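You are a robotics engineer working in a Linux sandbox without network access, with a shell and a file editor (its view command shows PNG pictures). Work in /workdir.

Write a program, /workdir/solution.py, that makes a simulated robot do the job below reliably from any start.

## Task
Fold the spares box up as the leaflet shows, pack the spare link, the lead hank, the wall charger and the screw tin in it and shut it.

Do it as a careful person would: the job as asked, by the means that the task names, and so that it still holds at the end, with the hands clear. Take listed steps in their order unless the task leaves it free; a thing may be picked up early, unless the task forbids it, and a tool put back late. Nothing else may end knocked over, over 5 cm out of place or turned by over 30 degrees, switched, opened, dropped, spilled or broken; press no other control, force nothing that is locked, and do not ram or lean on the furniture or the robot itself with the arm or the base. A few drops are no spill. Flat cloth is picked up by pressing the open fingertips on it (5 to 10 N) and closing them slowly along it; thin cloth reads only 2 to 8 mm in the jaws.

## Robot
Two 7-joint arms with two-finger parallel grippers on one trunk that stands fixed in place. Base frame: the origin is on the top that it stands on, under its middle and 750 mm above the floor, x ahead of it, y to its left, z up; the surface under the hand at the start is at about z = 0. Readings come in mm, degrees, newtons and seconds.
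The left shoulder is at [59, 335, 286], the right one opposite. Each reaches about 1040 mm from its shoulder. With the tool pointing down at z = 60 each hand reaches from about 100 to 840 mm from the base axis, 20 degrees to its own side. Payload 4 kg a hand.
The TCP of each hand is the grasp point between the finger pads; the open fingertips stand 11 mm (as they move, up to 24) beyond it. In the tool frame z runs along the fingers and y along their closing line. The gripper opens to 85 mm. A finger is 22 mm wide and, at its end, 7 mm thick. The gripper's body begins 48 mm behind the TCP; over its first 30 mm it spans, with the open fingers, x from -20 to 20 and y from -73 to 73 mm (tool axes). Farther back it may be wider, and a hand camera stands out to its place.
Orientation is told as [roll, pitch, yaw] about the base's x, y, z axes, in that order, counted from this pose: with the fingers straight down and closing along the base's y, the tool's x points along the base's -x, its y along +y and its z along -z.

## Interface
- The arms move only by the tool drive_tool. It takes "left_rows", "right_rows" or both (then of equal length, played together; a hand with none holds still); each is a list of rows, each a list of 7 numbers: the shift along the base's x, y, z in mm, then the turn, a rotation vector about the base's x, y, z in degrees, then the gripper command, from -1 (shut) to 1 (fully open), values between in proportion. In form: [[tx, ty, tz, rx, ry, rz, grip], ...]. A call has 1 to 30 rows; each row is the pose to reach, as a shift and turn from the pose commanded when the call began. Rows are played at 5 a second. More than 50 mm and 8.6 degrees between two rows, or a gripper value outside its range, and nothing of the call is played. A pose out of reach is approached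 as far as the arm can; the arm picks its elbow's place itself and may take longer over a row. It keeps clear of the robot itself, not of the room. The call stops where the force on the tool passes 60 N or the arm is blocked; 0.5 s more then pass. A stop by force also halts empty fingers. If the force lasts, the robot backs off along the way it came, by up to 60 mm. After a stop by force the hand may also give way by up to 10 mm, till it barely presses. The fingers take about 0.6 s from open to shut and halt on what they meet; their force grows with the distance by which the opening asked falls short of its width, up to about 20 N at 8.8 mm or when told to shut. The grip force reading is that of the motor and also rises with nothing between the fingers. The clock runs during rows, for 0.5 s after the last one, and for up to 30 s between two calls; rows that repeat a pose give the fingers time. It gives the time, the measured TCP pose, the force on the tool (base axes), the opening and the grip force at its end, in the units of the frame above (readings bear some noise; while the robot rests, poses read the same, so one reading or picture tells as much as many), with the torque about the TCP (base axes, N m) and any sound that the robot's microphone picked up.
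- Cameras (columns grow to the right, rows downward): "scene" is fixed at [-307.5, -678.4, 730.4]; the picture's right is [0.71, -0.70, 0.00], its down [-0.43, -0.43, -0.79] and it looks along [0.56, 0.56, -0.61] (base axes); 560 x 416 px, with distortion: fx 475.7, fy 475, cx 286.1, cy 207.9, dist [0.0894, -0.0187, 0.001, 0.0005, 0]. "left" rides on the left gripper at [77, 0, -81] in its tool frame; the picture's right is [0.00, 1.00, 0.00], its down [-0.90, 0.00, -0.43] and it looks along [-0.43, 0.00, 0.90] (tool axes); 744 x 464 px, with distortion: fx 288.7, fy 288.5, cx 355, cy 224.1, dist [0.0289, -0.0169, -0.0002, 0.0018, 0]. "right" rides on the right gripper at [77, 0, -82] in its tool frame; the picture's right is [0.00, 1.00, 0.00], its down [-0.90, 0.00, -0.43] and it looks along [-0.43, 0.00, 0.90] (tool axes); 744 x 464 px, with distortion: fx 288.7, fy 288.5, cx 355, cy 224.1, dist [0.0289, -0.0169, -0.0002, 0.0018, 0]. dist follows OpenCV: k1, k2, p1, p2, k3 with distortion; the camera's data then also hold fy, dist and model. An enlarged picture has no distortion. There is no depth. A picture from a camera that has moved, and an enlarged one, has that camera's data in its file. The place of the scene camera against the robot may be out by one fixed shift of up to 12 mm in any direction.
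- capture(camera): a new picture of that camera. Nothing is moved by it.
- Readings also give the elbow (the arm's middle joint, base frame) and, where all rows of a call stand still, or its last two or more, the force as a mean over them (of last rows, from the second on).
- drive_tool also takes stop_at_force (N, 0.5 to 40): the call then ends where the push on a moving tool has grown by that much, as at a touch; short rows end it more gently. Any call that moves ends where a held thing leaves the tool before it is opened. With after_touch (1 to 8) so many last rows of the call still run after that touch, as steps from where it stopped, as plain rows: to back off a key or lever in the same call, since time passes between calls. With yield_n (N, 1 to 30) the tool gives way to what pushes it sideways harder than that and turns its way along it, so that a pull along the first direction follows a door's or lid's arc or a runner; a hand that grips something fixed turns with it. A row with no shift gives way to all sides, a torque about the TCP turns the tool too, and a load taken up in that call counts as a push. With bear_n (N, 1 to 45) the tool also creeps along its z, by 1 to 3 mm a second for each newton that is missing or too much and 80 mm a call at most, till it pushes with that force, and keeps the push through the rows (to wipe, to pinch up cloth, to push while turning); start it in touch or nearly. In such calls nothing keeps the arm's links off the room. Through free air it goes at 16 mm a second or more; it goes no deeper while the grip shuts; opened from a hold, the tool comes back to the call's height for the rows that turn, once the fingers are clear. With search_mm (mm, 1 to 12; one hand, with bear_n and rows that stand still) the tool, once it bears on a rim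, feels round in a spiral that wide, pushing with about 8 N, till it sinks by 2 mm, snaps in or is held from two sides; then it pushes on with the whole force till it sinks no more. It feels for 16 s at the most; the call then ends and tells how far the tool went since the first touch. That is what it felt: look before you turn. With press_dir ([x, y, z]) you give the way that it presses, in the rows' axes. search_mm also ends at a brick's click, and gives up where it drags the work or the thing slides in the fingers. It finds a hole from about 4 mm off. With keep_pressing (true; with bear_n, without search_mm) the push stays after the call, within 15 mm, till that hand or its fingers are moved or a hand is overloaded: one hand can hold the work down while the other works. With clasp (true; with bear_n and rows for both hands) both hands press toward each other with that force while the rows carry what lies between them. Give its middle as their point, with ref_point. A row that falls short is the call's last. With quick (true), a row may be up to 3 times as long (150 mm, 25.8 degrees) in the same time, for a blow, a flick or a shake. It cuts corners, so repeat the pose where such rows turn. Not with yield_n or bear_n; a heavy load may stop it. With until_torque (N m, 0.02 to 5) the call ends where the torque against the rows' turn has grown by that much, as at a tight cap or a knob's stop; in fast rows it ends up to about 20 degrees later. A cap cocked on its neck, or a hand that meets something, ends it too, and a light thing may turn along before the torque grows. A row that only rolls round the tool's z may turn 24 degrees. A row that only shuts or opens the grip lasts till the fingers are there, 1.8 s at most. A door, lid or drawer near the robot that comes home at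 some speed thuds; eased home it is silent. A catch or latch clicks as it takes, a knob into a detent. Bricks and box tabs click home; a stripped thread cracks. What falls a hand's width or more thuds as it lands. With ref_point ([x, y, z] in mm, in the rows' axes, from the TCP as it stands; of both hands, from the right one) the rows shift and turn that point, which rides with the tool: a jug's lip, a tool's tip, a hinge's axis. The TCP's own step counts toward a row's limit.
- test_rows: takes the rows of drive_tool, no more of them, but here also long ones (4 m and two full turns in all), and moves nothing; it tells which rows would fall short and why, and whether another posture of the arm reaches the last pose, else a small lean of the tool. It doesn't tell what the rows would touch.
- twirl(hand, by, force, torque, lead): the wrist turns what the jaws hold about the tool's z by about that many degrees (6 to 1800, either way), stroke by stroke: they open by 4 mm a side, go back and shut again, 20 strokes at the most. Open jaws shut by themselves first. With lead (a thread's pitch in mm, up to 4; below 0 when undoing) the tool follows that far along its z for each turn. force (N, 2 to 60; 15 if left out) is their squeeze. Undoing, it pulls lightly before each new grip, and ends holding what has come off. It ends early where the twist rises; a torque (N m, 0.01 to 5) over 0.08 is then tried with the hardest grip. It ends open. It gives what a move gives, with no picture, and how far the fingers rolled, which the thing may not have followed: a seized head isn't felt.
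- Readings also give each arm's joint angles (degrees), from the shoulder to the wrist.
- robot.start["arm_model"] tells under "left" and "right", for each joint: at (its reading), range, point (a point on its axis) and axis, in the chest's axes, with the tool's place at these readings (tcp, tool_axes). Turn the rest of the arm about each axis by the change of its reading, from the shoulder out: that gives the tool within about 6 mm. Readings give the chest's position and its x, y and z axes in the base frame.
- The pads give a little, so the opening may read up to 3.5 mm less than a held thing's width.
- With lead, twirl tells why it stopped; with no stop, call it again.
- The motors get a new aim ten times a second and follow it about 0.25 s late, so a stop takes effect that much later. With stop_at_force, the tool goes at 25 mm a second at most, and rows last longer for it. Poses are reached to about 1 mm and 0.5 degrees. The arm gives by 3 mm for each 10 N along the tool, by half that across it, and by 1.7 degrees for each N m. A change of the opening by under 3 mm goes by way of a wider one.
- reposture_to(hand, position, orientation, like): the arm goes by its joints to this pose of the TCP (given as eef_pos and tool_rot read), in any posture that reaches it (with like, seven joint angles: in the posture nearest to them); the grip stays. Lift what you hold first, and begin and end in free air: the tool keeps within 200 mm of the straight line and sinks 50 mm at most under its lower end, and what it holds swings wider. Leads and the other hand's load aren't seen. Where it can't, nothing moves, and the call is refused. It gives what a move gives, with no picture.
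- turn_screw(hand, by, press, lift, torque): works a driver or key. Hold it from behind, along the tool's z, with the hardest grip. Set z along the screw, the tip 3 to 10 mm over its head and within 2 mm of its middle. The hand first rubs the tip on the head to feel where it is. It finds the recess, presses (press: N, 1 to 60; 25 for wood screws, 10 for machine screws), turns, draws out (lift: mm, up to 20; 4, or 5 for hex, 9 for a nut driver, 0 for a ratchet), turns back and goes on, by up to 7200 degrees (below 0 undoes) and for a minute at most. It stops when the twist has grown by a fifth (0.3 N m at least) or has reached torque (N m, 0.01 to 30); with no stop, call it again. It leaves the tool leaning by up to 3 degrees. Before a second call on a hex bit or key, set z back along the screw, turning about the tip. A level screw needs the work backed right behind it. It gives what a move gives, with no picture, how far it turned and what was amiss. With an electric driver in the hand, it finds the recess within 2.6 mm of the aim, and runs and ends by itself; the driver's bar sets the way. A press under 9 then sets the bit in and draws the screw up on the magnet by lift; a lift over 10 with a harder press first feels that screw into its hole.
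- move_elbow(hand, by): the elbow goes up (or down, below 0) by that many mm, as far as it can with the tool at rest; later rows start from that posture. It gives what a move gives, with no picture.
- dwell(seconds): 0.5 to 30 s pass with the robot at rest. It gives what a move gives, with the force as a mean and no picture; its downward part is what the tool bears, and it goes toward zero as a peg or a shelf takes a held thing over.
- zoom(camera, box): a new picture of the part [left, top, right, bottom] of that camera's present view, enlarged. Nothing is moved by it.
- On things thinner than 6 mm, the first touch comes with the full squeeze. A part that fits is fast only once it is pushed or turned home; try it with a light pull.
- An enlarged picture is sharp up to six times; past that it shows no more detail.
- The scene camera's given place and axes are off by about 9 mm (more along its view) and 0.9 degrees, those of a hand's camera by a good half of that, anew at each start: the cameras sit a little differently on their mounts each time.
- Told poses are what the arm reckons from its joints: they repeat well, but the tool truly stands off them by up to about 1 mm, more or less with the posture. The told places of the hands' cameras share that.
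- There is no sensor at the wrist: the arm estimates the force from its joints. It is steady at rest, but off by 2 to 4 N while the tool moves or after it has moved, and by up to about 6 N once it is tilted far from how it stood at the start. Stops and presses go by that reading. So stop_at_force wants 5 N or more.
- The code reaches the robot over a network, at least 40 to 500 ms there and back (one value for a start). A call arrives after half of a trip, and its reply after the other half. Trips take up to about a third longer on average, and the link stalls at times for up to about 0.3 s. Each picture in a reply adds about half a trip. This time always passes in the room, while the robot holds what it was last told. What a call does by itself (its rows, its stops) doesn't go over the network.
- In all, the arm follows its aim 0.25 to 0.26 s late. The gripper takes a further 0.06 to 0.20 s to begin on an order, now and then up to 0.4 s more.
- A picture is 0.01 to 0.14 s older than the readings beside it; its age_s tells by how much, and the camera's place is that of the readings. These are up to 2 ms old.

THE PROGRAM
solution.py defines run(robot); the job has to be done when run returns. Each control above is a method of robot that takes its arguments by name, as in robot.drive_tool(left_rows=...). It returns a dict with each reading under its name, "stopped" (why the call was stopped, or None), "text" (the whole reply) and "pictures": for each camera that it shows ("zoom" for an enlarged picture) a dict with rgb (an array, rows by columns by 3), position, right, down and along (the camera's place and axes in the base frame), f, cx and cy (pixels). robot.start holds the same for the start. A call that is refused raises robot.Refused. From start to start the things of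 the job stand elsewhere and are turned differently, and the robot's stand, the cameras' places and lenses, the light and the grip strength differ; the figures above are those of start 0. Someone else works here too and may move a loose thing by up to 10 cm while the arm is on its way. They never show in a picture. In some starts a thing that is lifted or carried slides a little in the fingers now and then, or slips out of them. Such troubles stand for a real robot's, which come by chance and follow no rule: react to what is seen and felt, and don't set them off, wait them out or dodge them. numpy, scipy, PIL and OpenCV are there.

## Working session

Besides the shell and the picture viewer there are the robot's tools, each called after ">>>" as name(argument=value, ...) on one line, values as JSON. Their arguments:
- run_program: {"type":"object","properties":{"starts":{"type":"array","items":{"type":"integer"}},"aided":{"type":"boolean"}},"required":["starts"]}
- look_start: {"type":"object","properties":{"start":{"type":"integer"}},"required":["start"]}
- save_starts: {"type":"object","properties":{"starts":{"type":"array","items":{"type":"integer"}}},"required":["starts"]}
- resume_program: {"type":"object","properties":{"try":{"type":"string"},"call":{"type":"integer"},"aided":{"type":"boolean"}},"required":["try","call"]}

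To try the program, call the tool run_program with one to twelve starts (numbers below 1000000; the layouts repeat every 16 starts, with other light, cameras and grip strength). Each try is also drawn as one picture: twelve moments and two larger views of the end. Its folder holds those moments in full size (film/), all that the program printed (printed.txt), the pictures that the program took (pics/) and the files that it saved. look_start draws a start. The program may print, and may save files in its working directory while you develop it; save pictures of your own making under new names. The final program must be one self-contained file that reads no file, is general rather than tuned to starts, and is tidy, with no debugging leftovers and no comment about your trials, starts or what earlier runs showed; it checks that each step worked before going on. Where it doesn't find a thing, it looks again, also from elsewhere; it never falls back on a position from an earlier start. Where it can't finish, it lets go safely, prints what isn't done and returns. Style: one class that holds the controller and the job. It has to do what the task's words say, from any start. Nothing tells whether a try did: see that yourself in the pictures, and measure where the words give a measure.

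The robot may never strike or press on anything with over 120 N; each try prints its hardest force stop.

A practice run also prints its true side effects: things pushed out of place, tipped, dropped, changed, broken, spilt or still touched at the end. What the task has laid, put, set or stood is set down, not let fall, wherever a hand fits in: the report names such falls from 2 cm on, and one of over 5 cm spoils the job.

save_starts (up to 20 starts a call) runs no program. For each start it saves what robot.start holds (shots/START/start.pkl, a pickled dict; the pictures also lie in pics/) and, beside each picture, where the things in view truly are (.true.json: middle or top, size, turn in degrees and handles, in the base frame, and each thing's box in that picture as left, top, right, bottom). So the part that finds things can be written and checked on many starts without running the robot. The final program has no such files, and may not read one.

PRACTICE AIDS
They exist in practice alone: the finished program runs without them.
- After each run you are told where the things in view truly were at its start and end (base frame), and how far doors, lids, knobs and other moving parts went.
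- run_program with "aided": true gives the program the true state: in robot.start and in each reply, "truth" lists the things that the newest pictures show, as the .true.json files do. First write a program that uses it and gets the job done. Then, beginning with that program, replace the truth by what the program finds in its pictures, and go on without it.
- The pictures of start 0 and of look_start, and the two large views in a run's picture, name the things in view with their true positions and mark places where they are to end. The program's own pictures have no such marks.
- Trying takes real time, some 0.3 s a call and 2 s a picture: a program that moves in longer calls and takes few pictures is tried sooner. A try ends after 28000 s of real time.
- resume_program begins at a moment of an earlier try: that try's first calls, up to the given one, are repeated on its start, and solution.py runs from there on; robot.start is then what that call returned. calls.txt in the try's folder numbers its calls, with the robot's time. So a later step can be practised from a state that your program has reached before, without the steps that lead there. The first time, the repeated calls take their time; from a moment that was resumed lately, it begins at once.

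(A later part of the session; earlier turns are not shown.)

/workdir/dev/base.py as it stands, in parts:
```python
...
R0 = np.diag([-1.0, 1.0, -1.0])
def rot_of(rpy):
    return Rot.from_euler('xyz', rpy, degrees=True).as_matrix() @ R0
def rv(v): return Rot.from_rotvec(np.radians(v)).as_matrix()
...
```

View /tmp/a.png

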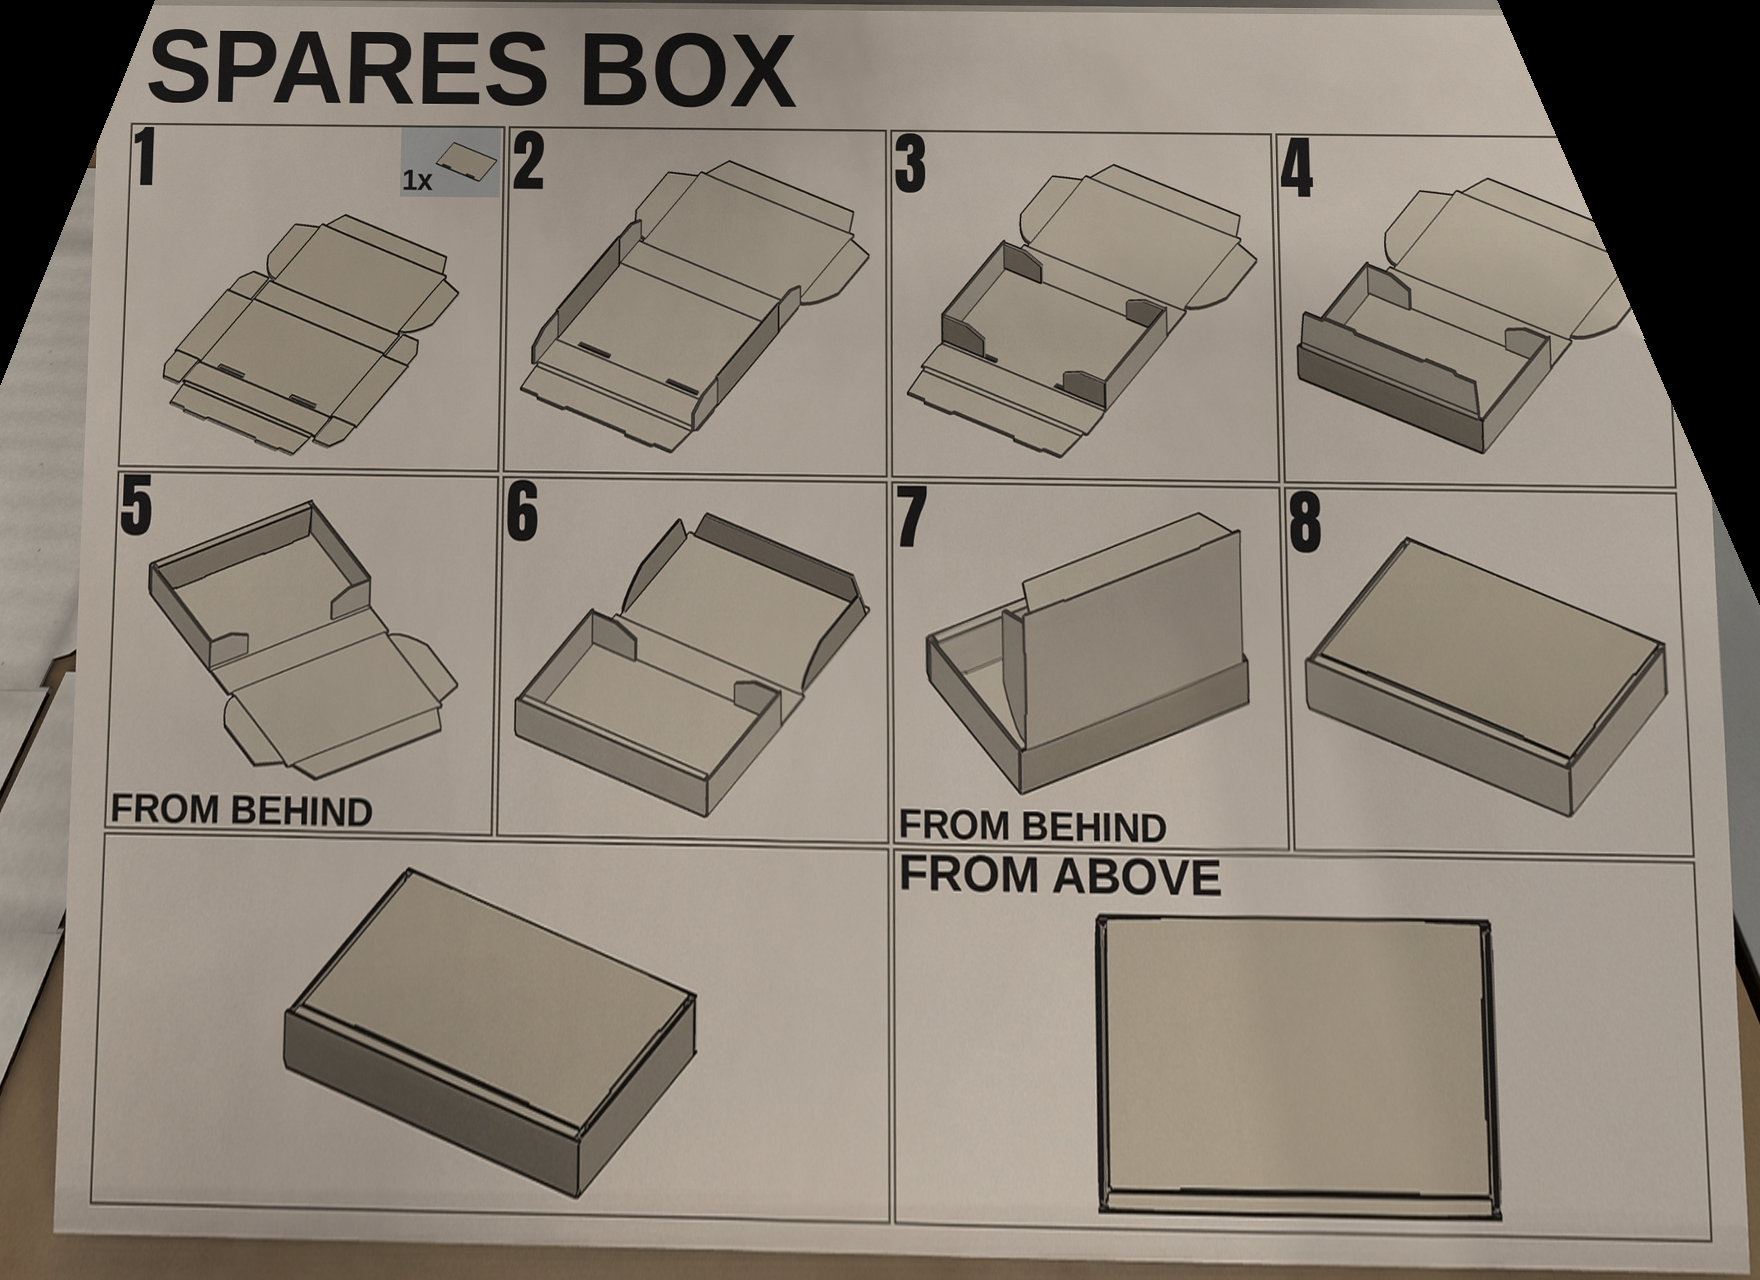

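View /tmp/b.png

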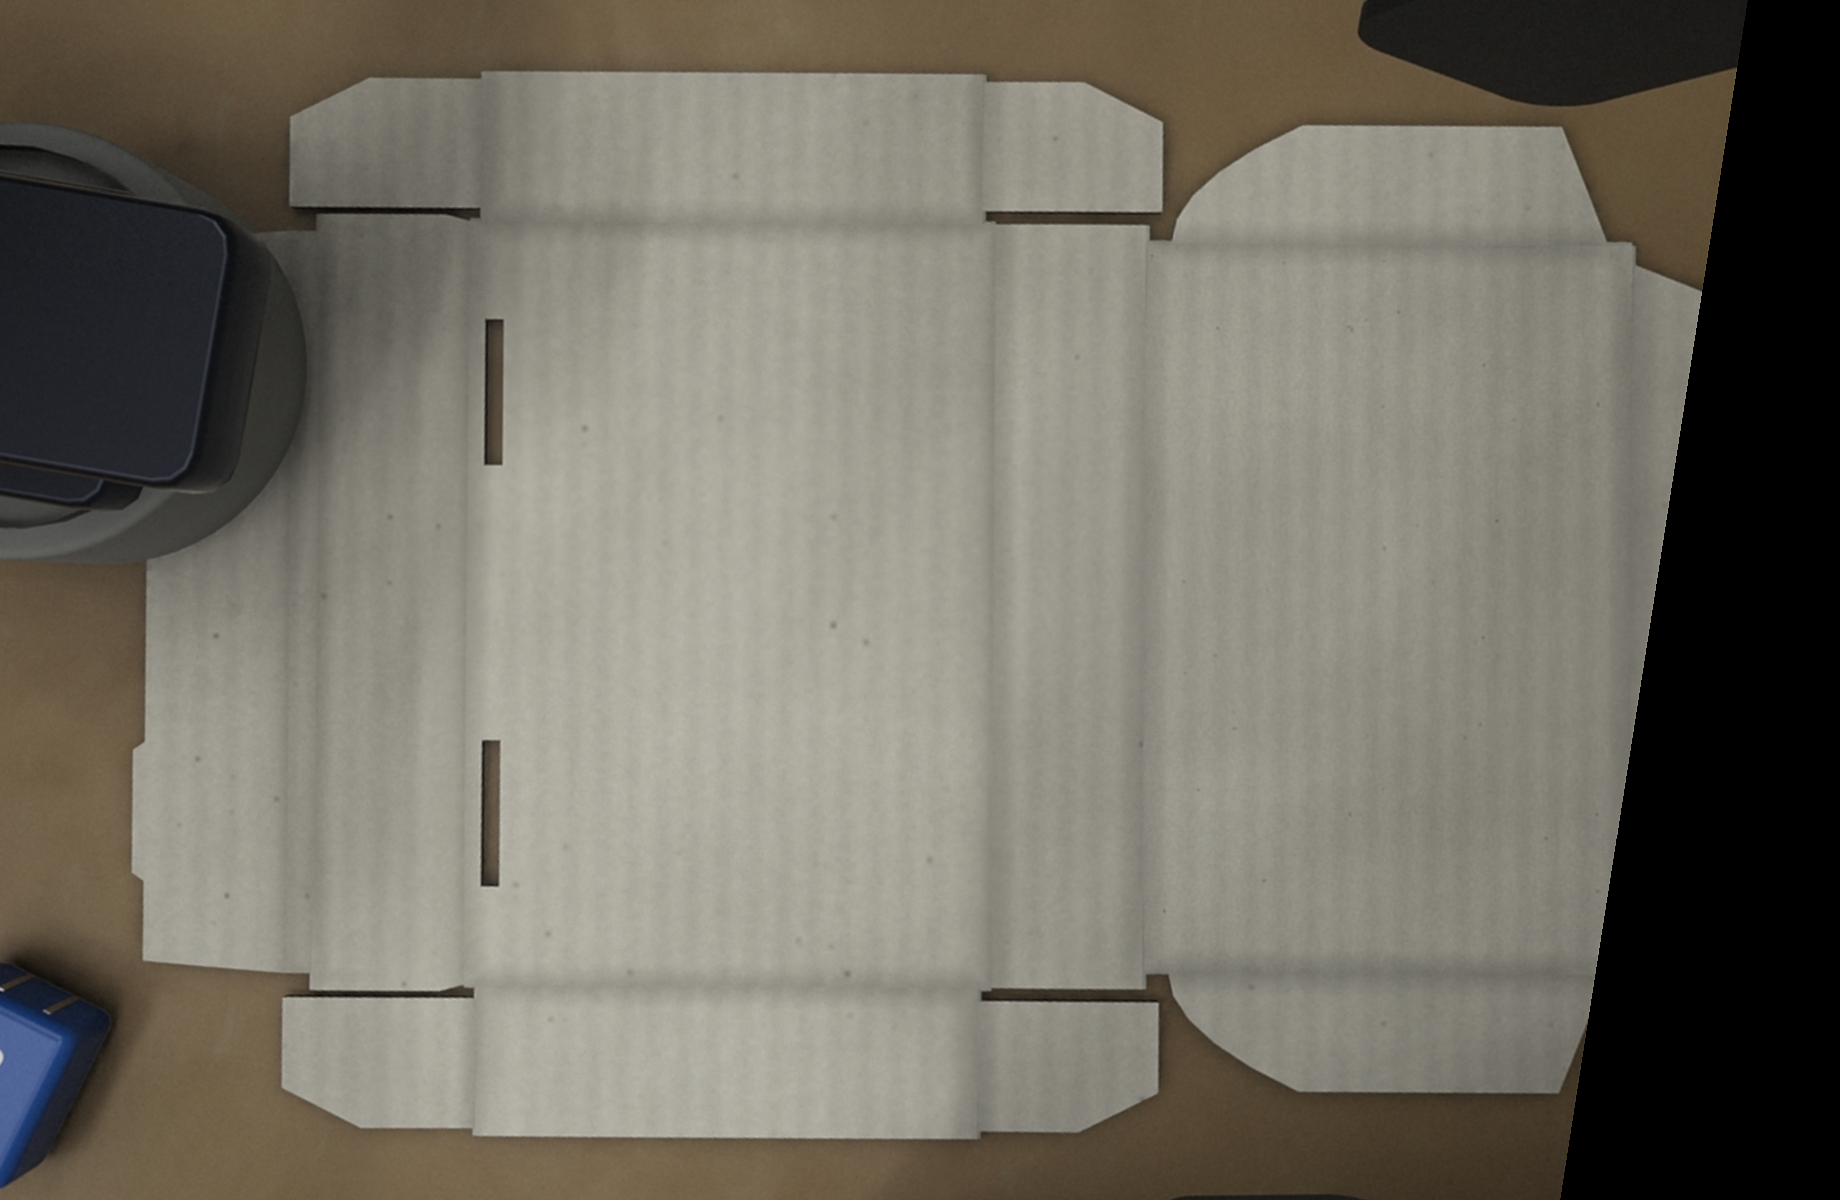

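```bash
cd /workdir; python3 -c "
import importlib
for m in ['mujoco','matplotlib','sklearn','skimage','numba','torch','scipy','cv2','numpy']:
    try: print(m, importlib.import_module(m).__version__)
    except Exception as e: print(m,'no')
"; which gcc g++ cc
cat > dev/ctl.py <<'EOF'
HANDS=('left','right')
def unit(v): v=np.asarray(v,float); return v/np.linalg.norm(v)
def tip_len(w): return 11+np.sqrt(57.5**2-(min(w,85)/2-5.6)**2)-44.1
def logrot(R): return np.degrees(Rot.from_matrix(R).as_rotvec())
class Ctl:
    def __init__(s, robot):
        s.robot=robot; s.st=robot.start; s.cmd={}; s.w={}; s.truth={}
        for h in HANDS: s.sync(h); s.w[h]=float(np.clip(s.st[h+'_gripper_width'],0,85))
        s.note(s.st)
    def note(s,r):
        for t in r.get('truth') or []: s.truth[t['name'].replace('spares box ','')]=t
    def pose(s,h): return np.array(s.st[h+'_eef_pos']), rot_of(s.st[h+'_tool_rot'])
    def force(s,h): return np.array(s.st[h+'_wrist_force'])
    def sync(s,h): s.cmd[h]=s.pose(h)
    def rows(s,h,poses):
        p0,Rr=s.cmd[h]
        return [[float(x) for x in list(p-p0)+list(logrot(R@Rr.T))+[np.clip(w/42.5-1,-1,1)]] for p,R,w in poses]
    def path(s,h,way,step=35,turn=7):
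        out=[]; p0,Rr=s.cmd[h]; w0=s.w[h]
        for p,R,w in way:
            p=p0 if p is None else np.asarray(p,float); R=Rr if R is None else R; w=w0 if w is None else w
            r=logrot(R@Rr.T); n=int(max(np.linalg.norm(p-p0)/step,np.linalg.norm(r)/turn)-1e-6)+1
            out+=[(p0+(p-p0)*k/n, rv(r*k/n)@Rr, w) for k in range(1,n+1)]
            p0,Rr,w0=p,R,w
        return out
    def play(s,paths,tag='',**kw):
        n=max(len(p) for p in paths.values())
        paths={h:p+[p[-1]]*(n-len(p)) for h,p in paths.items()}
        for i in range(0,n,20):
            r=s.robot.drive_tool(**{h+'_rows':s.rows(h,p[i:i+20]) for h,p in paths.items()},**kw); s.st=r
            for h,p in paths.items():
                q=p[i:i+20][-1]; s.cmd[h]=q[:2]; s.w[h]=q[2]
            s.log(tag,paths)
            if r['stopped']:
                for h in paths: s.sync(h)
                return r['stopped']
    def log(s,tag,hands=HANDS):
        r=s.st
        print('%6.1f %s'%(r['time'],tag),*['| %s p%s e%s F%s w%.1f g%.1f'%(h[0],np.round(s.loc(s.pose(h)[0]),1),np.round(s.vec(s.pose(h)[0]-s.cmd[h][0]),1),np.round(s.vec(s.force(h)),1),r[h+'_gripper_width'],r[h+'_grip_force']) for h in hands],r['stopped'] or '',*[l for l in r['text'].split('\n') if any(k in l for k in('sound','short','heard','click'))])
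    def go(s,h,p=None,R=None,w=None,step=35,turn=7,tag='',**kw):
        return s.play({h:s.path(h,[(p,R,w)],step,turn)},tag,**kw)
    O=np.zeros(3); B=np.eye(3)
    def loc(s,p): return (np.asarray(p)-s.O)@s.B
    def vec(s,v): return np.asarray(v)@s.B
    def W(s,*p): return s.O+s.B@np.array(p,float).ravel()
    def look(s,c,show=True):
        r=s.robot.capture(camera=c); s.note(r)
        if show and r.get('truth'): print('   ',c,{t['name'].replace('spares box ',''):t.get('now',(t.get('centre'),t.get('yaw'),t.get('tilt'))) for t in r['truth'] if t['name'].startswith('spares box') and 'inside' not in t['name']})
        return r['pictures'][c]
    def true_frame(s):
        b=s.truth['spares box']; a=np.radians(b['yaw']+90)
        s.B=rv([0,0,np.degrees(a)]); s.O=np.array([b['centre'][0],b['centre'][1],0.])
EOF
cat > dev/e1.py <<'EOF'
def run(robot):
    c=Ctl(robot)
    for h,sg in(('left',1),('right',-1)):
        for yaw in (0,90,180):
            for tgt in ([100,0,30],[60,0,30],[0,60*sg,30],[0,100*sg,30],[0,0,130]):
                R=rv([0,0,yaw*sg])@R0
                p0=c.cmd[h][0]
                rows=[[0,0,0,0,0,sg*yaw/2,1],[0,0,0,0,0,sg*yaw*0.999,1],list(np.array([tgt[0]+100,tgt[1],200])-p0)+[0,0,sg*yaw*0.999,1],list(np.array(tgt)-p0)+[0,0,sg*yaw*0.999,1]]
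                r=robot.test_rows(**{h+'_rows':[[float(x) for x in q] for q in rows]})
                print(h,yaw,tgt,r['text'])
    print(r.keys())
    c.go('right',[260,-150,330],R0,85)
    c.go('left',[270,130,150],R0,0)
    c.go('right',[260,-90,190],rv([65,0,0])@rv([0,0,-90])@R0,85)
    c.look('right')
    robot.zoom(camera='right',box=[250,60,500,300])
    c.go('left',None,rv([0,0,90])@R0,0)
    c.look('right')
    robot.zoom(camera='right',box=[250,60,500,300])
    c.go('left',None,None,50)
    robot.zoom(camera='right',box=[250,60,500,300])
    c.look('scene')
EOF
cat > mk.sh <<'EOF'
#!/bin/bash
cd /workdir/dev; cat base.py ctl.py "$@" > ../solution.py
EOF
chmod +x mk.sh; ./mk.sh e1.py
```

```text
mujoco 3.10.0
matplotlib no
sklearn no
skimage no
numba no
torch no
scipy 1.16.1
cv2 4.12.0
numpy 2.3.5which: no gcc in (/usr/local/sbin:/usr/local/bin:/usr/sbin:/usr/bin:/sbin:/bin)
which: no g++ in (/usr/local/sbin:/usr/local/bin:/usr/sbin:/usr/bin:/sbin:/bin)
which: no cc in (/usr/local/sbin:/usr/local/bin:/usr/sbin:/usr/bin:/sbin:/bin)
```

>>> run_program(starts=[9], aided=true)

```text
start 9: the program ran to its end; ended at 22 s after 41 calls; force stops 0; side effects: none; picture: runs/005_start9/film.png
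truly, at the start (base frame, mm): spares box middle [200.0, -16.0, 2.0], turned -96.0 degrees; spare link middle [132.0, 222.0, 8.0], turned 3.0 degrees; spares box inside top [201.0, -16.0, 3.0], turned -96.0 degrees; lead hank middle [270.0, 171.0, 11.0], turned -3.0 degrees; wall charger middle [55.0, -198.0, 11.0], turned -120.0 degrees; screw tin middle [130.0, -263.0, 9.0], turned -68.0 degrees; box leaflet middle [368.0, -372.0, 133.0], turned -87.0 degrees; spares box right lid wing middle [357.0, -139.0, 2.0], turned to 0.0 degrees (shut 90.0, open 0.0); spares box left lid wing middle [379.0, 72.0, 2.0], turned to 0.0 degrees (shut 90.0, open 0.0); spares box left back ear middle [296.0, 90.0, 2.0], turned to 0.0 degrees (shut 90.0, open 0.0); spares box right back ear middle [272.0, -140.0, 2.0], turned to 0.0 degrees (shut 90.0, open 0.0); spares box lid flap middle [441.0, -41.0, 2.0], turned to 0.0 degrees (shut 90.0, open 0.0); spares box lid middle [365.0, -33.0, 2.0], turned to -0.0 degrees (shut 90.0, open 0.0); spares box back wall middle [285.0, -25.0, 2.0], turned to -0.0 degrees (shut 90.0, open 0.0); spares box left side middle [212.0, 99.0, 2.0], turned to 0.0 degrees (shut 90.0, open 0.0); spares box right side middle [188.0, -131.0, 2.0], turned to 0.0 degrees (shut 90.0, open 0.0)
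truly, at the end (base frame, mm): spares box middle [200.0, -16.0, 2.0], turned -96.0 degrees; spare link middle [132.0, 222.0, 8.0], turned 3.0 degrees; spares box inside top [201.0, -16.0, 3.0], turned -96.0 degrees; lead hank middle [270.0, 171.0, 11.0], turned -3.0 degrees; wall charger middle [55.0, -198.0, 11.0], turned -120.0 degrees; screw tin middle [130.0, -263.0, 9.0], turned -68.0 degrees; spares box left back ear middle [296.0, 90.0, 2.0], turned to 0.0 degrees (shut 90.0, open 0.0); spares box left side middle [212.0, 99.0, 2.0], turned to 0.0 degrees (shut 90.0, open 0.0); spares box left lid wing middle [379.0, 72.0, 2.0], turned to 0.0 degrees (shut 90.0, open 0.0); spares box right back ear middle [272.0, -140.0, 2.0], turned to 0.0 degrees (shut 90.0, open 0.0); spares box left front ear middle [125.0, 108.0, 2.0], turned to 0.0 degrees (shut 90.0, open 0.0); spares box back wall middle [285.0, -25.0, 2.0], turned to -0.0 degrees (shut 90.0, open 0.0); spares box right side middle [188.0, -131.0, 2.0], turned to 0.0 degrees (shut 90.0, open 0.0); spares box right lid wing middle [357.0, -139.0, 2.0], turned to 0.0 degrees (shut 90.0, open 0.0); spares box lid middle [365.0, -33.0, 2.0], turned to -0.0 degrees (shut 90.0, open 0.0); spares box front wall middle [114.0, -7.0, 2.0], turned to -0.0 degrees (shut 90.0, open 0.0)
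truly, parts that move: spares box right lid wing turns from 90 (shut) to 0 (open) degrees: 0 at the start, 0 to 0 on the way, 0 at the end; spares box left lid wing turns from 90 (shut) to 0 (open) degrees: 0 at the start, 0 to 0 on the way, 0 at the end; spares box left back ear turns from 90 (shut) to 0 (open) degrees: 0 at the start, 0 to 0 on the way, 0 at the end; spares box right back ear turns from 90 (shut) to 0 (open) degrees: 0 at the start, 0 to 0 on the way, 0 at the end; spares box lid flap turns from 90 (shut) to 0 (open) degrees: 0 at the start, 0 to 0 on the way, 0 at the end; spares box lid turns from 90 (shut) to 0 (open) degrees: -0 at the start, -0 to -0 on the way, -0 at the end; spares box back wall turns from 90 (shut) to 0 (open) degrees: -0 at the start, -0 to -0 on the way, -0 at the end; spares box left side turns from 90 (shut) to 0 (open) degrees: 0 at the start, 0 to 0 on the way, 0 at the end
w 4: the arm would meet the robot's body; short by 79.0 mm and 0.0 degrees; no clear posture reaches the last pose from here)
right 180 [100, 0, 30] every row is in reach
right 180 [60, 0, 30] right hand would fall short: row 4 (row 4: the arm would meet the robot's body; short by 14.0 mm and 0.0 degrees; no clear posture reaches the last pose from here; it does with the tool turned by [-11.0, 11.0, 0.0] degrees about the base axes)
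right 180 [0, -60, 30] right hand would fall short: row 4 (row 4: the arm would meet the robot's body; short by 85.0 mm and 0.0 degrees; no clear posture reaches the last pose from here)
right 180 [0, -100, 30] right hand would fall short: row 4 (row 4: the arm would meet the robot's body; short by 35.0 mm and 0.0 degrees; no clear posture reaches the last pose from here)
right 180 [0, 0, 130] right hand would fall short: row 4 (row 4: the arm would meet the robot's body; short by 46.0 mm and 0.0 degrees; no clear posture reaches the last pose from here; it does with the tool turned by [-21.0, 21.0, 0.0] degrees about the base axes)
dict_keys(['stopped', 'text', 'right hand would fall short', 'truth', 'pictures'])
   8.8  | r p[ 259.3 -150.3  330.3] e[-0.7 -0.3  0.3] F[-0.5 -0.3 -0.5] w85.1 g0.0 
  11.1  | l p[268.9 130.  150. ] e[-1.1  0.   0. ] F[ 0.3 -0.7  0.4] w0.0 g30.5 
  14.8  | r p[260.2 -95.5 202.3] e[ 0.2 -5.5 12.3] F[ 1.  -1.6  0.6] w85.1 g0.1  right hand out of reach, approached as far as the arm can: row 15 (row 15: joint 4 at its end (1 is at the shoulder); short by 4.0 mm and 3.0 degrees)
    right {'spares box': ([200.0, -16.0, 2.0], -96.0, 0), 'left back ear': 0.0, 'left side': 0.0, 'left lid wing': 0.0, 'right back ear': 0.0, 'left front ear': 0.0, 'back wall': -0.0, 'right side': 0.0, 'right lid wing': 0.0, 'lid': -0.0, 'front wall': -0.0}
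  18.8  | l p[269.9 129.6 149.8] e[-0.1 -0.4 -0.2] F[-0.1  0.  -0.6] w0.0 g30.9 
    right {'spares box': ([200.0, -16.0, 2.0], -96.0, 0), 'left back ear': 0.0, 'left side': 0.0, 'left lid wing': 0.0, 'right back ear': 0.0, 'left front ear': 0.0, 'back wall': -0.0, 'right side': 0.0, 'right lid wing': 0.0, 'lid': -0.0, 'front wall': -0.0}
  21.2  | l p[269.9 129.5 149.9] e[-0.1 -0.5 -0.1] F[-0.3 -0.1 -0.4] w50.9 g0.0 
    scene {'spares box': ([200.0, -16.0, 2.0], -96.0, 0), 'left back ear': 0.0, 'left side': 0.0, 'left lid wing': 0.0, 'right back ear': 0.0, 'left front ear': 0.0, 'back wall': -0.0, 'right side': 0.0, 'right lid wing': 0.0, 'lid': -0.0, 'front wall': -0.0}
```

```bash
cd /workdir; head -30 runs/005_start9/printed.txt | cut -c1-190; cat > mon.py <<'EOF'
import sys,glob
from PIL import Image, ImageDraw
# usage: mon.py out cols scale files...
out,cols,sc=sys.argv[1],int(sys.argv[2]),float(sys.argv[3]); fs=sys.argv[4:]
ims=[Image.open(f).convert('RGB') for f in fs]
W=int(max(i.width for i in ims)*sc);H=int(max(i.height for i in ims)*sc)
m=Image.new('RGB',(W*cols,H*((len(ims)+cols-1)//cols)))
for k,i in enumerate(ims):
    i=i.resize((int(i.width*sc),int(i.height*sc)),Image.LANCZOS); ImageDraw.Draw(i).text((3,3),fs[k].split('/')[-1],fill=(255,255,0))
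    m.paste(i,((k%cols)*W,(k//cols)*H))
m.save(out)
EOF
python3 mon.py /tmp/a.png 3 0.75 $(ls runs/005_start9/pics/*.png | tail -6)
```

```text
left 0 [100, 0, 30] left hand would fall short: row 4 (row 4: the arm would meet the robot's body; short by 11.0 mm and 0.0 degrees; no clear posture reaches the last pose from here; it does
left 0 [60, 0, 30] left hand would fall short: row 4 (row 4: the arm would meet the robot's body; short by 66.0 mm and 0.0 degrees; no clear posture reaches the last pose from here; it does 
left 0 [0, 60, 30] left hand would fall short: row 4 (row 4: the arm would meet the robot's body; short by 85.0 mm and 0.0 degrees; no clear posture reaches the last pose from here)
left 0 [0, 100, 30] left hand would fall short: row 4 (row 4: the arm would meet the robot's body; short by 35.0 mm and 0.0 degrees; no clear posture reaches the last pose from here)
left 0 [0, 0, 130] left hand would fall short: row 4 (row 4: the arm would meet the robot's body; short by 85.0 mm and 0.0 degrees; no clear posture reaches the last pose from here; it does 
left 90 [100, 0, 30] left hand would fall short: row 4 (row 4: the arm would meet the robot's body; short by 20.0 mm and 0.0 degrees; no clear posture reaches the last pose from here)
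left 90 [60, 0, 30] left hand would fall short: row 4 (row 4: the arm would meet the robot's body; short by 60.0 mm and 0.0 degrees; no clear posture reaches the last pose from here)
left 90 [0, 60, 30] left hand would fall short: row 4 (row 4: the arm would meet the robot's body; short by 65.0 mm and 0.0 degrees; no clear posture reaches the last pose from here; it does
left 90 [0, 100, 30] left hand would fall short: row 4 (row 4: the arm would meet the robot's body; short by 34.0 mm and 0.0 degrees; no clear posture reaches the last pose from here; it doe
left 90 [0, 0, 130] left hand would fall short: row 4 (row 4: the arm would meet the robot's body; short by 80.0 mm and 0.0 degrees; no clear posture reaches the last pose from here)
left 180 [100, 0, 30] every row is in reach
left 180 [60, 0, 30] left hand would fall short: row 4 (row 4: the arm would meet the robot's body; short by 14.0 mm and 0.0 degrees; no clear posture reaches the last pose from here; it doe
left 180 [0, 60, 30] left hand would fall short: row 4 (row 4: the arm would meet the robot's body; short by 85.0 mm and 0.0 degrees; no clear posture reaches the last pose from here)
left 180 [0, 100, 30] left hand would fall short: row 4 (row 4: the arm would meet the robot's body; short by 35.0 mm and 0.0 degrees; no clear posture reaches the last pose from here)
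left 180 [0, 0, 130] left hand would fall short: row 4 (row 4: the arm would meet the robot's body; short by 47.0 mm and 0.0 degrees; no clear posture reaches the last pose from here; it doe
right 0 [100, 0, 30] right hand would fall short: row 4 (row 4: the arm would meet the robot's body; short by 11.0 mm and 0.0 degrees; no clear posture reaches the last pose from here; it do
right 0 [60, 0, 30] right hand would fall short: row 4 (row 4: the arm would meet the robot's body; short by 66.0 mm and 0.0 degrees; no clear posture reaches the last pose from here; it doe
right 0 [0, -60, 30] right hand would fall short: row 4 (row 4: the arm would meet the robot's body; short by 85.0 mm and 0.0 degrees; no clear posture reaches the last pose from here)
right 0 [0, -100, 30] right hand would fall short: row 4 (row 4: the arm would meet the robot's body; short by 35.0 mm and 0.0 degrees; no clear posture reaches the last pose from here)
right 0 [0, 0, 130] right hand would fall short: row 4 (row 4: the arm would meet the robot's body; short by 85.0 mm and 0.0 degrees; no clear posture reaches the last pose from here; it doe
right 90 [100, 0, 30] right hand would fall short: row 4 (row 4: the arm would meet the robot's body; short by 20.0 mm and 0.0 degrees; no clear posture reaches the last pose from here)
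right 90 [60, 0, 30] right hand would fall short: row 4 (row 4: the arm would meet the robot's body; short by 59.0 mm and 0.0 degrees; no clear posture reaches the last pose from here)
right 90 [0, -60, 30] right hand would fall short: row 4 (row 4: the arm would meet the robot's body; short by 65.0 mm and 0.0 degrees; no clear posture reaches the last pose from here; it d
right 90 [0, -100, 30] right hand would fall short: row 4 (row 4: the arm would meet the robot's body; short by 34.0 mm and 0.0 degrees; no clear posture reaches the last pose from here; it 
right 90 [0, 0, 130] right hand would fall short: row 4 (row 4: the arm would meet the robot's body; short by 79.0 mm and 0.0 degrees; no clear posture reaches the last pose from here)
right 180 [100, 0, 30] every row is in reach
right 180 [60, 0, 30] right hand would fall short: row 4 (row 4: the arm would meet the robot's body; short by 14.0 mm and 0.0 degrees; no clear posture reaches the last pose from here; it d
right 180 [0, -60, 30] right hand would fall short: row 4 (row 4: the arm would meet the robot's body; short by 85.0 mm and 0.0 degrees; no clear posture reaches the last pose from here)
right 180 [0, -100, 30] right hand would fall short: row 4 (row 4: the arm would meet the robot's body; short by 35.0 mm and 0.0 degrees; no clear posture reaches the last pose from here)
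right 180 [0, 0, 130] right hand would fall short: row 4 (row 4: the arm would meet the robot's body; short by 46.0 mm and 0.0 degrees; no clear posture reaches the last pose from here; it d
```

View /tmp/a.png

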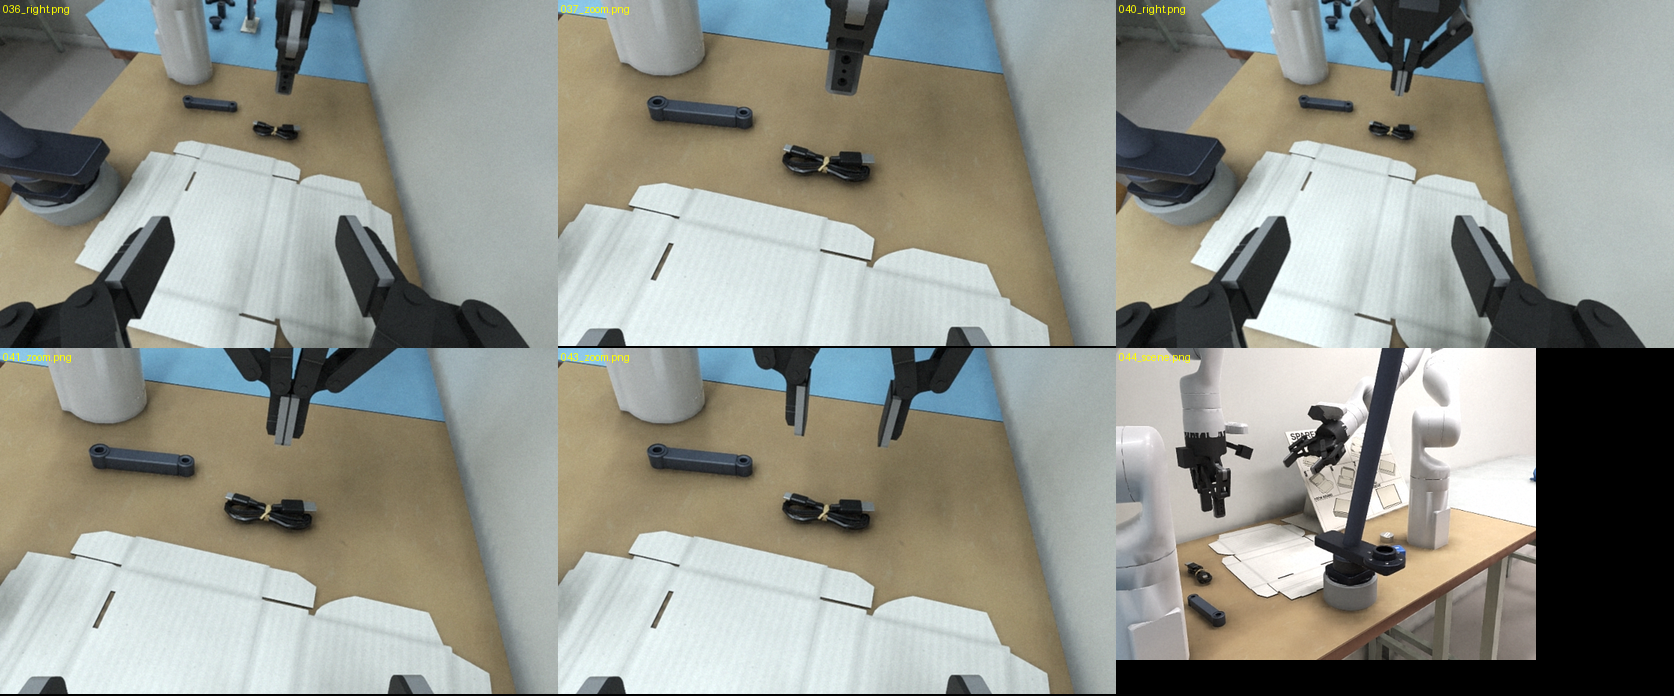

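```bash
cd /workdir; cat >> dev/ctl.py <<'EOF'
    def ori(s,z,x):
        z=unit(s.B@np.array(z,float)); x=s.B@np.array(x,float); x=unit(x-z*(x@z))
        return np.column_stack([x,np.cross(z,x),z])
    def tcp(s,tip,R,w=0,off=(0,0,0)):
        return s.W(tip)-R@(np.array(off,float)+[0,0,tip_len(w)])
    def angles(s,r=None):
        r=r or s.st
        return {t['name'].replace('spares box ',''):t.get('now',(t.get('centre'),t.get('yaw'),t.get('tilt'))) for t in (r.get('truth') or []) if t['name'].startswith('spares box') and 'inside' not in t['name'] and abs(t.get('now',9))>0.6}
sd=lambda a:np.sin(np.radians(a)); cd=lambda a:np.cos(np.radians(a))
EOF
cat > dev/e2.py <<'EOF'
def run(robot):
    c=Ctl(robot); c.true_frame()
    Rr=c.ori([0,sd(25),-cd(25)],[-1,0,0]); Rl=c.ori([0,0,-1],[-1,0,0])
    c.play({'right':c.path('right',[(c.tcp([10,-30,150],Rr),Rr,0),(c.tcp([10,-30,15],Rr),Rr,0)]),'left':c.path('left',[(c.tcp([0,146,100],Rl),Rl,0),(c.tcp([0,146,8],Rl),Rl,0)])})
    for z in (8,7,6,5,4,3,2,1):
        c.go('right',c.tcp([10,-30,z],Rr),tag='z%d'%z)
    for z in (3,2,1,0,-1,-2):
        c.go('left',c.tcp([0,146,z],Rl),tag='z%d'%z)
    c.go('left',c.tcp([0,146,0.5],Rl))
    for v in (143,142,141,140,139.5):
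        c.go('left',c.tcp([0,v,0.5],Rl),tag='v%.1f'%v)
    c.look('scene')
    for a in (4,8,12,16,20,30,40,50,60):
        c.go('left',c.tcp([0,96.5+7+36*cd(a),0.5+36*sd(a)*(1 if a<30 else 0.8)],Rl),step=2,tag='a%d'%a); print(c.angles())
    c.look('scene')
    c.look('right')
EOF
./mk.sh e2.py
```

```text
(no output)
```

>>> run_program(starts=[9], aided=true)

```text
start 9: the program ran to its end; ended at 38 s after 33 calls; force stops 0; side effects: none; picture: runs/006_start9/film.png
truly, at the start (base frame, mm): spares box middle [200.0, -16.0, 2.0], turned -96.0 degrees; spare link middle [132.0, 222.0, 8.0], turned 3.0 degrees; spares box inside top [201.0, -16.0, 3.0], turned -96.0 degrees; lead hank middle [270.0, 171.0, 11.0], turned -3.0 degrees; wall charger middle [55.0, -198.0, 11.0], turned -120.0 degrees; screw tin middle [130.0, -263.0, 9.0], turned -68.0 degrees; box leaflet middle [368.0, -372.0, 133.0], turned -87.0 degrees; spares box right lid wing middle [357.0, -139.0, 2.0], turned to 0.0 degrees (shut 90.0, open 0.0); spares box left lid wing middle [379.0, 72.0, 2.0], turned to 0.0 degrees (shut 90.0, open 0.0); spares box left back ear middle [296.0, 90.0, 2.0], turned to 0.0 degrees (shut 90.0, open 0.0); spares box right back ear middle [272.0, -140.0, 2.0], turned to 0.0 degrees (shut 90.0, open 0.0); spares box lid flap middle [441.0, -41.0, 2.0], turned to 0.0 degrees (shut 90.0, open 0.0); spares box lid middle [365.0, -33.0, 2.0], turned to -0.0 degrees (shut 90.0, open 0.0); spares box back wall middle [285.0, -25.0, 2.0], turned to -0.0 degrees (shut 90.0, open 0.0); spares box left side middle [212.0, 99.0, 2.0], turned to 0.0 degrees (shut 90.0, open 0.0); spares box right side middle [188.0, -131.0, 2.0],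 turned to 0.0 degrees (shut 90.0, open 0.0)
truly, at the end (base frame, mm): spares box middle [200.0, -16.0, 2.0], turned -96.0 degrees; spare link middle [132.0, 222.0, 8.0], turned 3.0 degrees; spares box inside top [201.0, -16.0, 3.0], turned -96.0 degrees; lead hank middle [270.0, 171.0, 11.0], turned -3.0 degrees; wall charger middle [55.0, -198.0, 11.0], turned -120.0 degrees; screw tin middle [130.0, -263.0, 9.0], turned -68.0 degrees; spares box left side middle [212.0, 99.0, 2.0], turned to 0.0 degrees (shut 90.0, open 0.0); spares box left back ear middle [296.0, 90.0, 2.0], turned to 0.0 degrees (shut 90.0, open 0.0); spares box left front ear middle [125.0, 108.0, 2.0], turned to 0.0 degrees (shut 90.0, open 0.0); spares box right side middle [188.0, -131.0, 2.0], turned to 0.0 degrees (shut 90.0, open 0.0); spares box back wall middle [285.0, -25.0, 2.0], turned to -0.0 degrees (shut 90.0, open 0.0); spares box front wall middle [114.0, -7.0, 2.0], turned to -0.0 degrees (shut 90.0, open 0.0); spares box right back ear middle [272.0, -140.0, 2.0], turned to 0.0 degrees (shut 90.0, open 0.0); spares box right front ear middle [102.0, -122.0, 2.0], turned to 0.0 degrees (shut 90.0, open 0.0); spares box wall top middle [92.0, -5.0, 2.0], turned to -0.0 degrees (shut 90.0, open 0.0); spares box left lid wing middle [379.0, 72.0, 2.0], turned to 0.0 degrees (shut 90.0, open 0.0)
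truly, parts that move: spares box right lid wing turns from 90 (shut) to 0 (open) degrees: 0 at the start, 0 to 0 on the way, 0 at the end; spares box left lid wing turns from 90 (shut) to 0 (open) degrees: 0 at the start, 0 to 0 on the way, 0 at the end; spares box left back ear turns from 90 (shut) to 0 (open) degrees: 0 at the start, 0 to 0 on the way, 0 at the end; spares box right back ear turns from 90 (shut) to 0 (open) degrees: 0 at the start, 0 to 0 on the way, 0 at the end; spares box lid flap turns from 90 (shut) to 0 (open) degrees: 0 at the start, 0 to 0 on the way, 0 at the end; spares box lid turns from 90 (shut) to 0 (open) degrees: -0 at the start, -0 to -0 on the way, -0 at the end; spares box back wall turns from 90 (shut) to 0 (open) degrees: -0 at the start, -0 to -0 on the way, -0 at the end; spares box left side turns from 90 (shut) to 0 (open) degrees: 0 at the start, 0 to 0 on the way, 0 at the end
 -1.1] w0.0 g30.9 
  22.2 v143.0 | l p[ -0.2 142.3  54.8] e[-0.2 -0.7 30.2] F[-0.6  1.  -0.8] w0.0 g30.7 
  23.1 v142.0 | l p[1.000e-01 1.412e+02 5.470e+01] e[ 0.1 -0.8 30.1] F[-0.8  1.1 -0.4] w0.0 g31.2 
  24.1 v141.0 | l p[1.000e-01 1.415e+02 5.460e+01] e[ 0.1  0.5 30. ] F[-1.   0.5 -0.7] w0.0 g30.3 
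  25.0 v140.0 | l p[  0.3 139.6  54.8] e[ 0.3 -0.4 30.2] F[-1.1  0.9 -0.2] w0.0 g31.0 
  25.9 v139.5 | l p[ -0.4 139.2  54.7] e[-0.4 -0.3 30.1] F[-0.6  0.6  0. ] w0.0 g30.6 
    scene {'spares box': ([200.0, -16.0, 2.0], -96.0, 0), 'left side': 0.0, 'left back ear': 0.0, 'left front ear': 0.0, 'right side': 0.0, 'back wall': -0.0, 'front wall': -0.0, 'right back ear': 0.0, 'wall top': -0.0, 'left lid wing': 0.0, 'inner wall': 0.0}
  27.4 a4 | l p[1.000e-01 1.393e+02 5.730e+01] e[ 0.1 -0.1 30.2] F[-0.4  0.3 -0.5] w0.0 g30.9 
{'spares box': ([200.0, -16.0, 2.0], -96.0, 0)}
  28.5 a8 | l p[  0.5 138.6  60.1] e[ 0.5 -0.5 30.5] F[-0.4  0.3 -0.4] w0.0 g30.7 
{'spares box': ([200.0, -16.0, 2.0], -96.0, 0)}
  29.6 a12 | l p[1.000e-01 1.393e+02 6.270e+01] e[ 0.1  0.6 30.6] F[ 0.2  0.  -0.5] w0.0 g30.9 
{'spares box': ([200.0, -16.0, 2.0], -96.0, 0)}
  30.8 a16 | l p[  0.3 137.3  64.5] e[ 0.3 -0.8 30. ] F[ 0.7  0.5 -0.8] w0.0 g30.9 
{'spares box': ([200.0, -16.0, 2.0], -96.0, 0)}
  31.9 a20 | l p[  0.  137.5  67.8] e[ 0.   0.1 30.9] F[ 0.3  0.1 -0.2] w0.0 g30.6 
{'spares box': ([200.0, -16.0, 2.0], -96.0, 0)}
  33.0 a30 | l p[  0.3 134.3  69.5] e[ 0.3 -0.4 30.5] F[0.4 0.9 0. ] w0.0 g30.9 
{'spares box': ([200.0, -16.0, 2.0], -96.0, 0)}
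  34.4 a40 | l p[1.000e-01 1.306e+02 7.350e+01] e[ 0.1 -0.4 30.4] F[-0.7  0.3 -0.7] w0.0 g30.6 
{'spares box': ([200.0, -16.0, 2.0], -96.0, 0)}
  35.7 a50 | l p[-1.000e-01  1.267e+02  7.700e+01] e[-0.1  0.  30.3] F[-0.8  0.7 -0.5] w0.0 g31.0 
{'spares box': ([200.0, -16.0, 2.0], -96.0, 0)}
  37.0 a60 | l p[ -0.  120.8  80. ] e[-0.  -0.7 30.4] F[-0.3  0.9 -0.8] w0.0 g31.0 
{'spares box': ([200.0, -16.0, 2.0], -96.0, 0)}
    scene {'spares box': ([200.0, -16.0, 2.0], -96.0, 0), 'left side': 0.0, 'left back ear': 0.0, 'left front ear': 0.0, 'right side': 0.0, 'back wall': -0.0, 'front wall': -0.0, 'right back ear': 0.0, 'wall top': -0.0, 'left lid wing': 0.0, 'inner wall': 0.0}
    right {'spares box': ([200.0, -16.0, 2.0], -96.0, 0), 'left side': 0.0, 'left back ear': 0.0, 'left front ear': 0.0, 'right side': 0.0, 'back wall': -0.0, 'front wall': -0.0, 'right back ear': 0.0, 'right front ear': 0.0, 'wall top': -0.0, 'left lid wing': 0.0}
```

```bash
cd /workdir; head -20 runs/006_start9/printed.txt | cut -c1-300
```

```text
   3.1  | r p[  9.3 -40.1 138.8] e[-7.000e-01  1.000e-01  1.019e+02] F[ 0.1 -0.5  0. ] w0.0 g32.1 | l p[1.000e-01 1.458e+02 6.220e+01] e[ 0.1 -0.2 30.1] F[ 0.3  0.6 -0.1] w0.0 g30.6  right hand out of reach, approached as far as the arm can: row 11 (row 11: joint 4 at its end (1 is at the shoulder);
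   7.3 z8 | r p[ 10.  -38.9 132.3] e[  0.    1.3 102.4] F[-0.3  0.2 -0.4] w0.0 g31.8 
   8.7 z7 | r p[ 10.5 -39.  131.4] e[  0.5   1.2 102.5] F[-1.  -1.2  0.3] w0.0 g32.1 
   9.8 z6 | r p[ 10.5 -39.1 130.4] e[  0.5   1.1 102.5] F[-2.5  0.2 -0.6] w0.0 g32.5 
  10.8 z5 | r p[ 10.3 -39.1 129.3] e[  0.3   1.1 102.4] F[-1.3 -0.2  0. ] w0.0 g31.5 
  11.9 z4 | r p[ 10.9 -38.5 128.3] e[  0.9   1.7 102.4] F[-0.8 -0.9  0.2] w0.0 g32.0 
  12.9 z3 | r p[ 11.  -38.6 128.4] e[  1.    1.6 103.5] F[-0.5 -0.5  0.2] w0.0 g31.9 
  13.8 z2 | r p[ 11.  -38.6 128.4] e[  1.    1.6 104.5] F[ 0.1 -0.6 -0.5] w0.0 g32.5 
  14.7 z1 | r p[ 11.7 -37.6 127.3] e[  1.7   2.6 104.4] F[-0.6 -0.1 -0.3] w0.0 g32.0 
  15.7 z3 | l p[ -0.3 146.   57.2] e[-0.3 -0.  30.1] F[-0.4  0.3  0.1] w0.0 g30.8 
  16.6 z2 | l p[ -0.5 146.2  56.4] e[-0.5  0.2 30.3] F[-0.7  0.7  0.3] w0.0 g30.8 
  17.5 z1 | l p[ -0.4 146.1  55.3] e[-0.4  0.1 30.2] F[-0.5  0.6  0.5] w0.0 g31.6 
  18.5 z0 | l p[  0.4 145.5  54.4] e[ 0.4 -0.5 30.3] F[-1.   0.5  0.2] w0.0 g31.3 
  19.4 z-1 | l p[  0.2 145.8  53.3] e[ 0.2 -0.2 30.2] F[-0.6  0.1 -0.2] w0.0 g31.2 
  20.3 z-2 | l p[-1.00e-01  1.46e+02  5.27e+01] e[-0.1 -0.  30.6] F[-0.7 -0.5 -0.3] w0.0 g30.9 
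  21.2  | l p[ -0.2 146.1  54.7] e[-0.2  0.1 30.1] F[-0.1 -0.6 -1.1] w0.0 g30.9 
  22.2 v143.0 | l p[ -0.2 142.3  54.8] e[-0.2 -0.7 30.2] F[-0.6  1.  -0.8] w0.0 g30.7 
  23.1 v142.0 | l p[1.000e-01 1.412e+02 5.470e+01] e[ 0.1 -0.8 30.1] F[-0.8  1.1 -0.4] w0.0 g31.2 
  24.1 v141.0 | l p[1.000e-01 1.415e+02 5.460e+01] e[ 0.1  0.5 30. ] F[-1.   0.5 -0.7] w0.0 g30.3 
  25.0 v140.0 | l p[  0.3 139.6  54.8] e[ 0.3 -0.4 30.2] F[-1.1  0.9 -0.2] w0.0 g31.0 
```

```bash
cd /workdir; python3 - <<'EOF'
s=open('dev/ctl.py').read()
s=s.replace("""            if r['stopped']:
                for h in paths: s.sync(h)
                return r['stopped']""","""            if 'short by' in r['text']:
                for h in paths: s.sync(h)
                raise RuntimeError('short')
            if r['stopped']:
                for h in paths: s.sync(h)
                return r['stopped']""")
s="np.set_printoptions(suppress=True,precision=1,linewidth=200)\n"+s
open('dev/ctl.py','w').write(s)
EOF
cat > dev/e2.py <<'EOF'
def run(robot):
    c=Ctl(robot); c.true_frame()
    Rr=c.ori([0,0,-1],[-1,0,0]); Rl=c.ori([0,0,-1],[-1,0,0])
    U=40
    c.play({'right':c.path('right',[(c.tcp([U,-50,150],Rr),Rr,0),(c.tcp([U,-50,15],Rr),Rr,0)]),'left':c.path('left',[(c.tcp([U,146,100],Rl),Rl,0),(c.tcp([U,146,8],Rl),Rl,0)])})
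    for z in (6,4,3,2,1,0,-1,-2,-3):
        c.go('right',c.tcp([U,-50,z],Rr),tag='z%d'%z)
    for z in (3,2,1,0,-1,-2):
        c.go('left',c.tcp([U,146,z],Rl),tag='z%d'%z)
    c.go('left',c.tcp([U,146,0.5],Rl))
    for v in (143,142,141,140,139.5):
        c.go('left',c.tcp([U,v,0.5],Rl),tag='v%.1f'%v)
    c.look('scene',0)
    for a in (4,8,12,16,20,30,40,50,60):
        c.go('left',c.tcp([U,96.5+7+36*cd(a),0.5+36*sd(a)*(1 if a<30 else 0.8)],Rl),step=2,tag='a%d'%a); print(c.angles())
    c.look('scene')
    c.look('right')
EOF
./mk.sh e2.py
```

```text
(no output)
```

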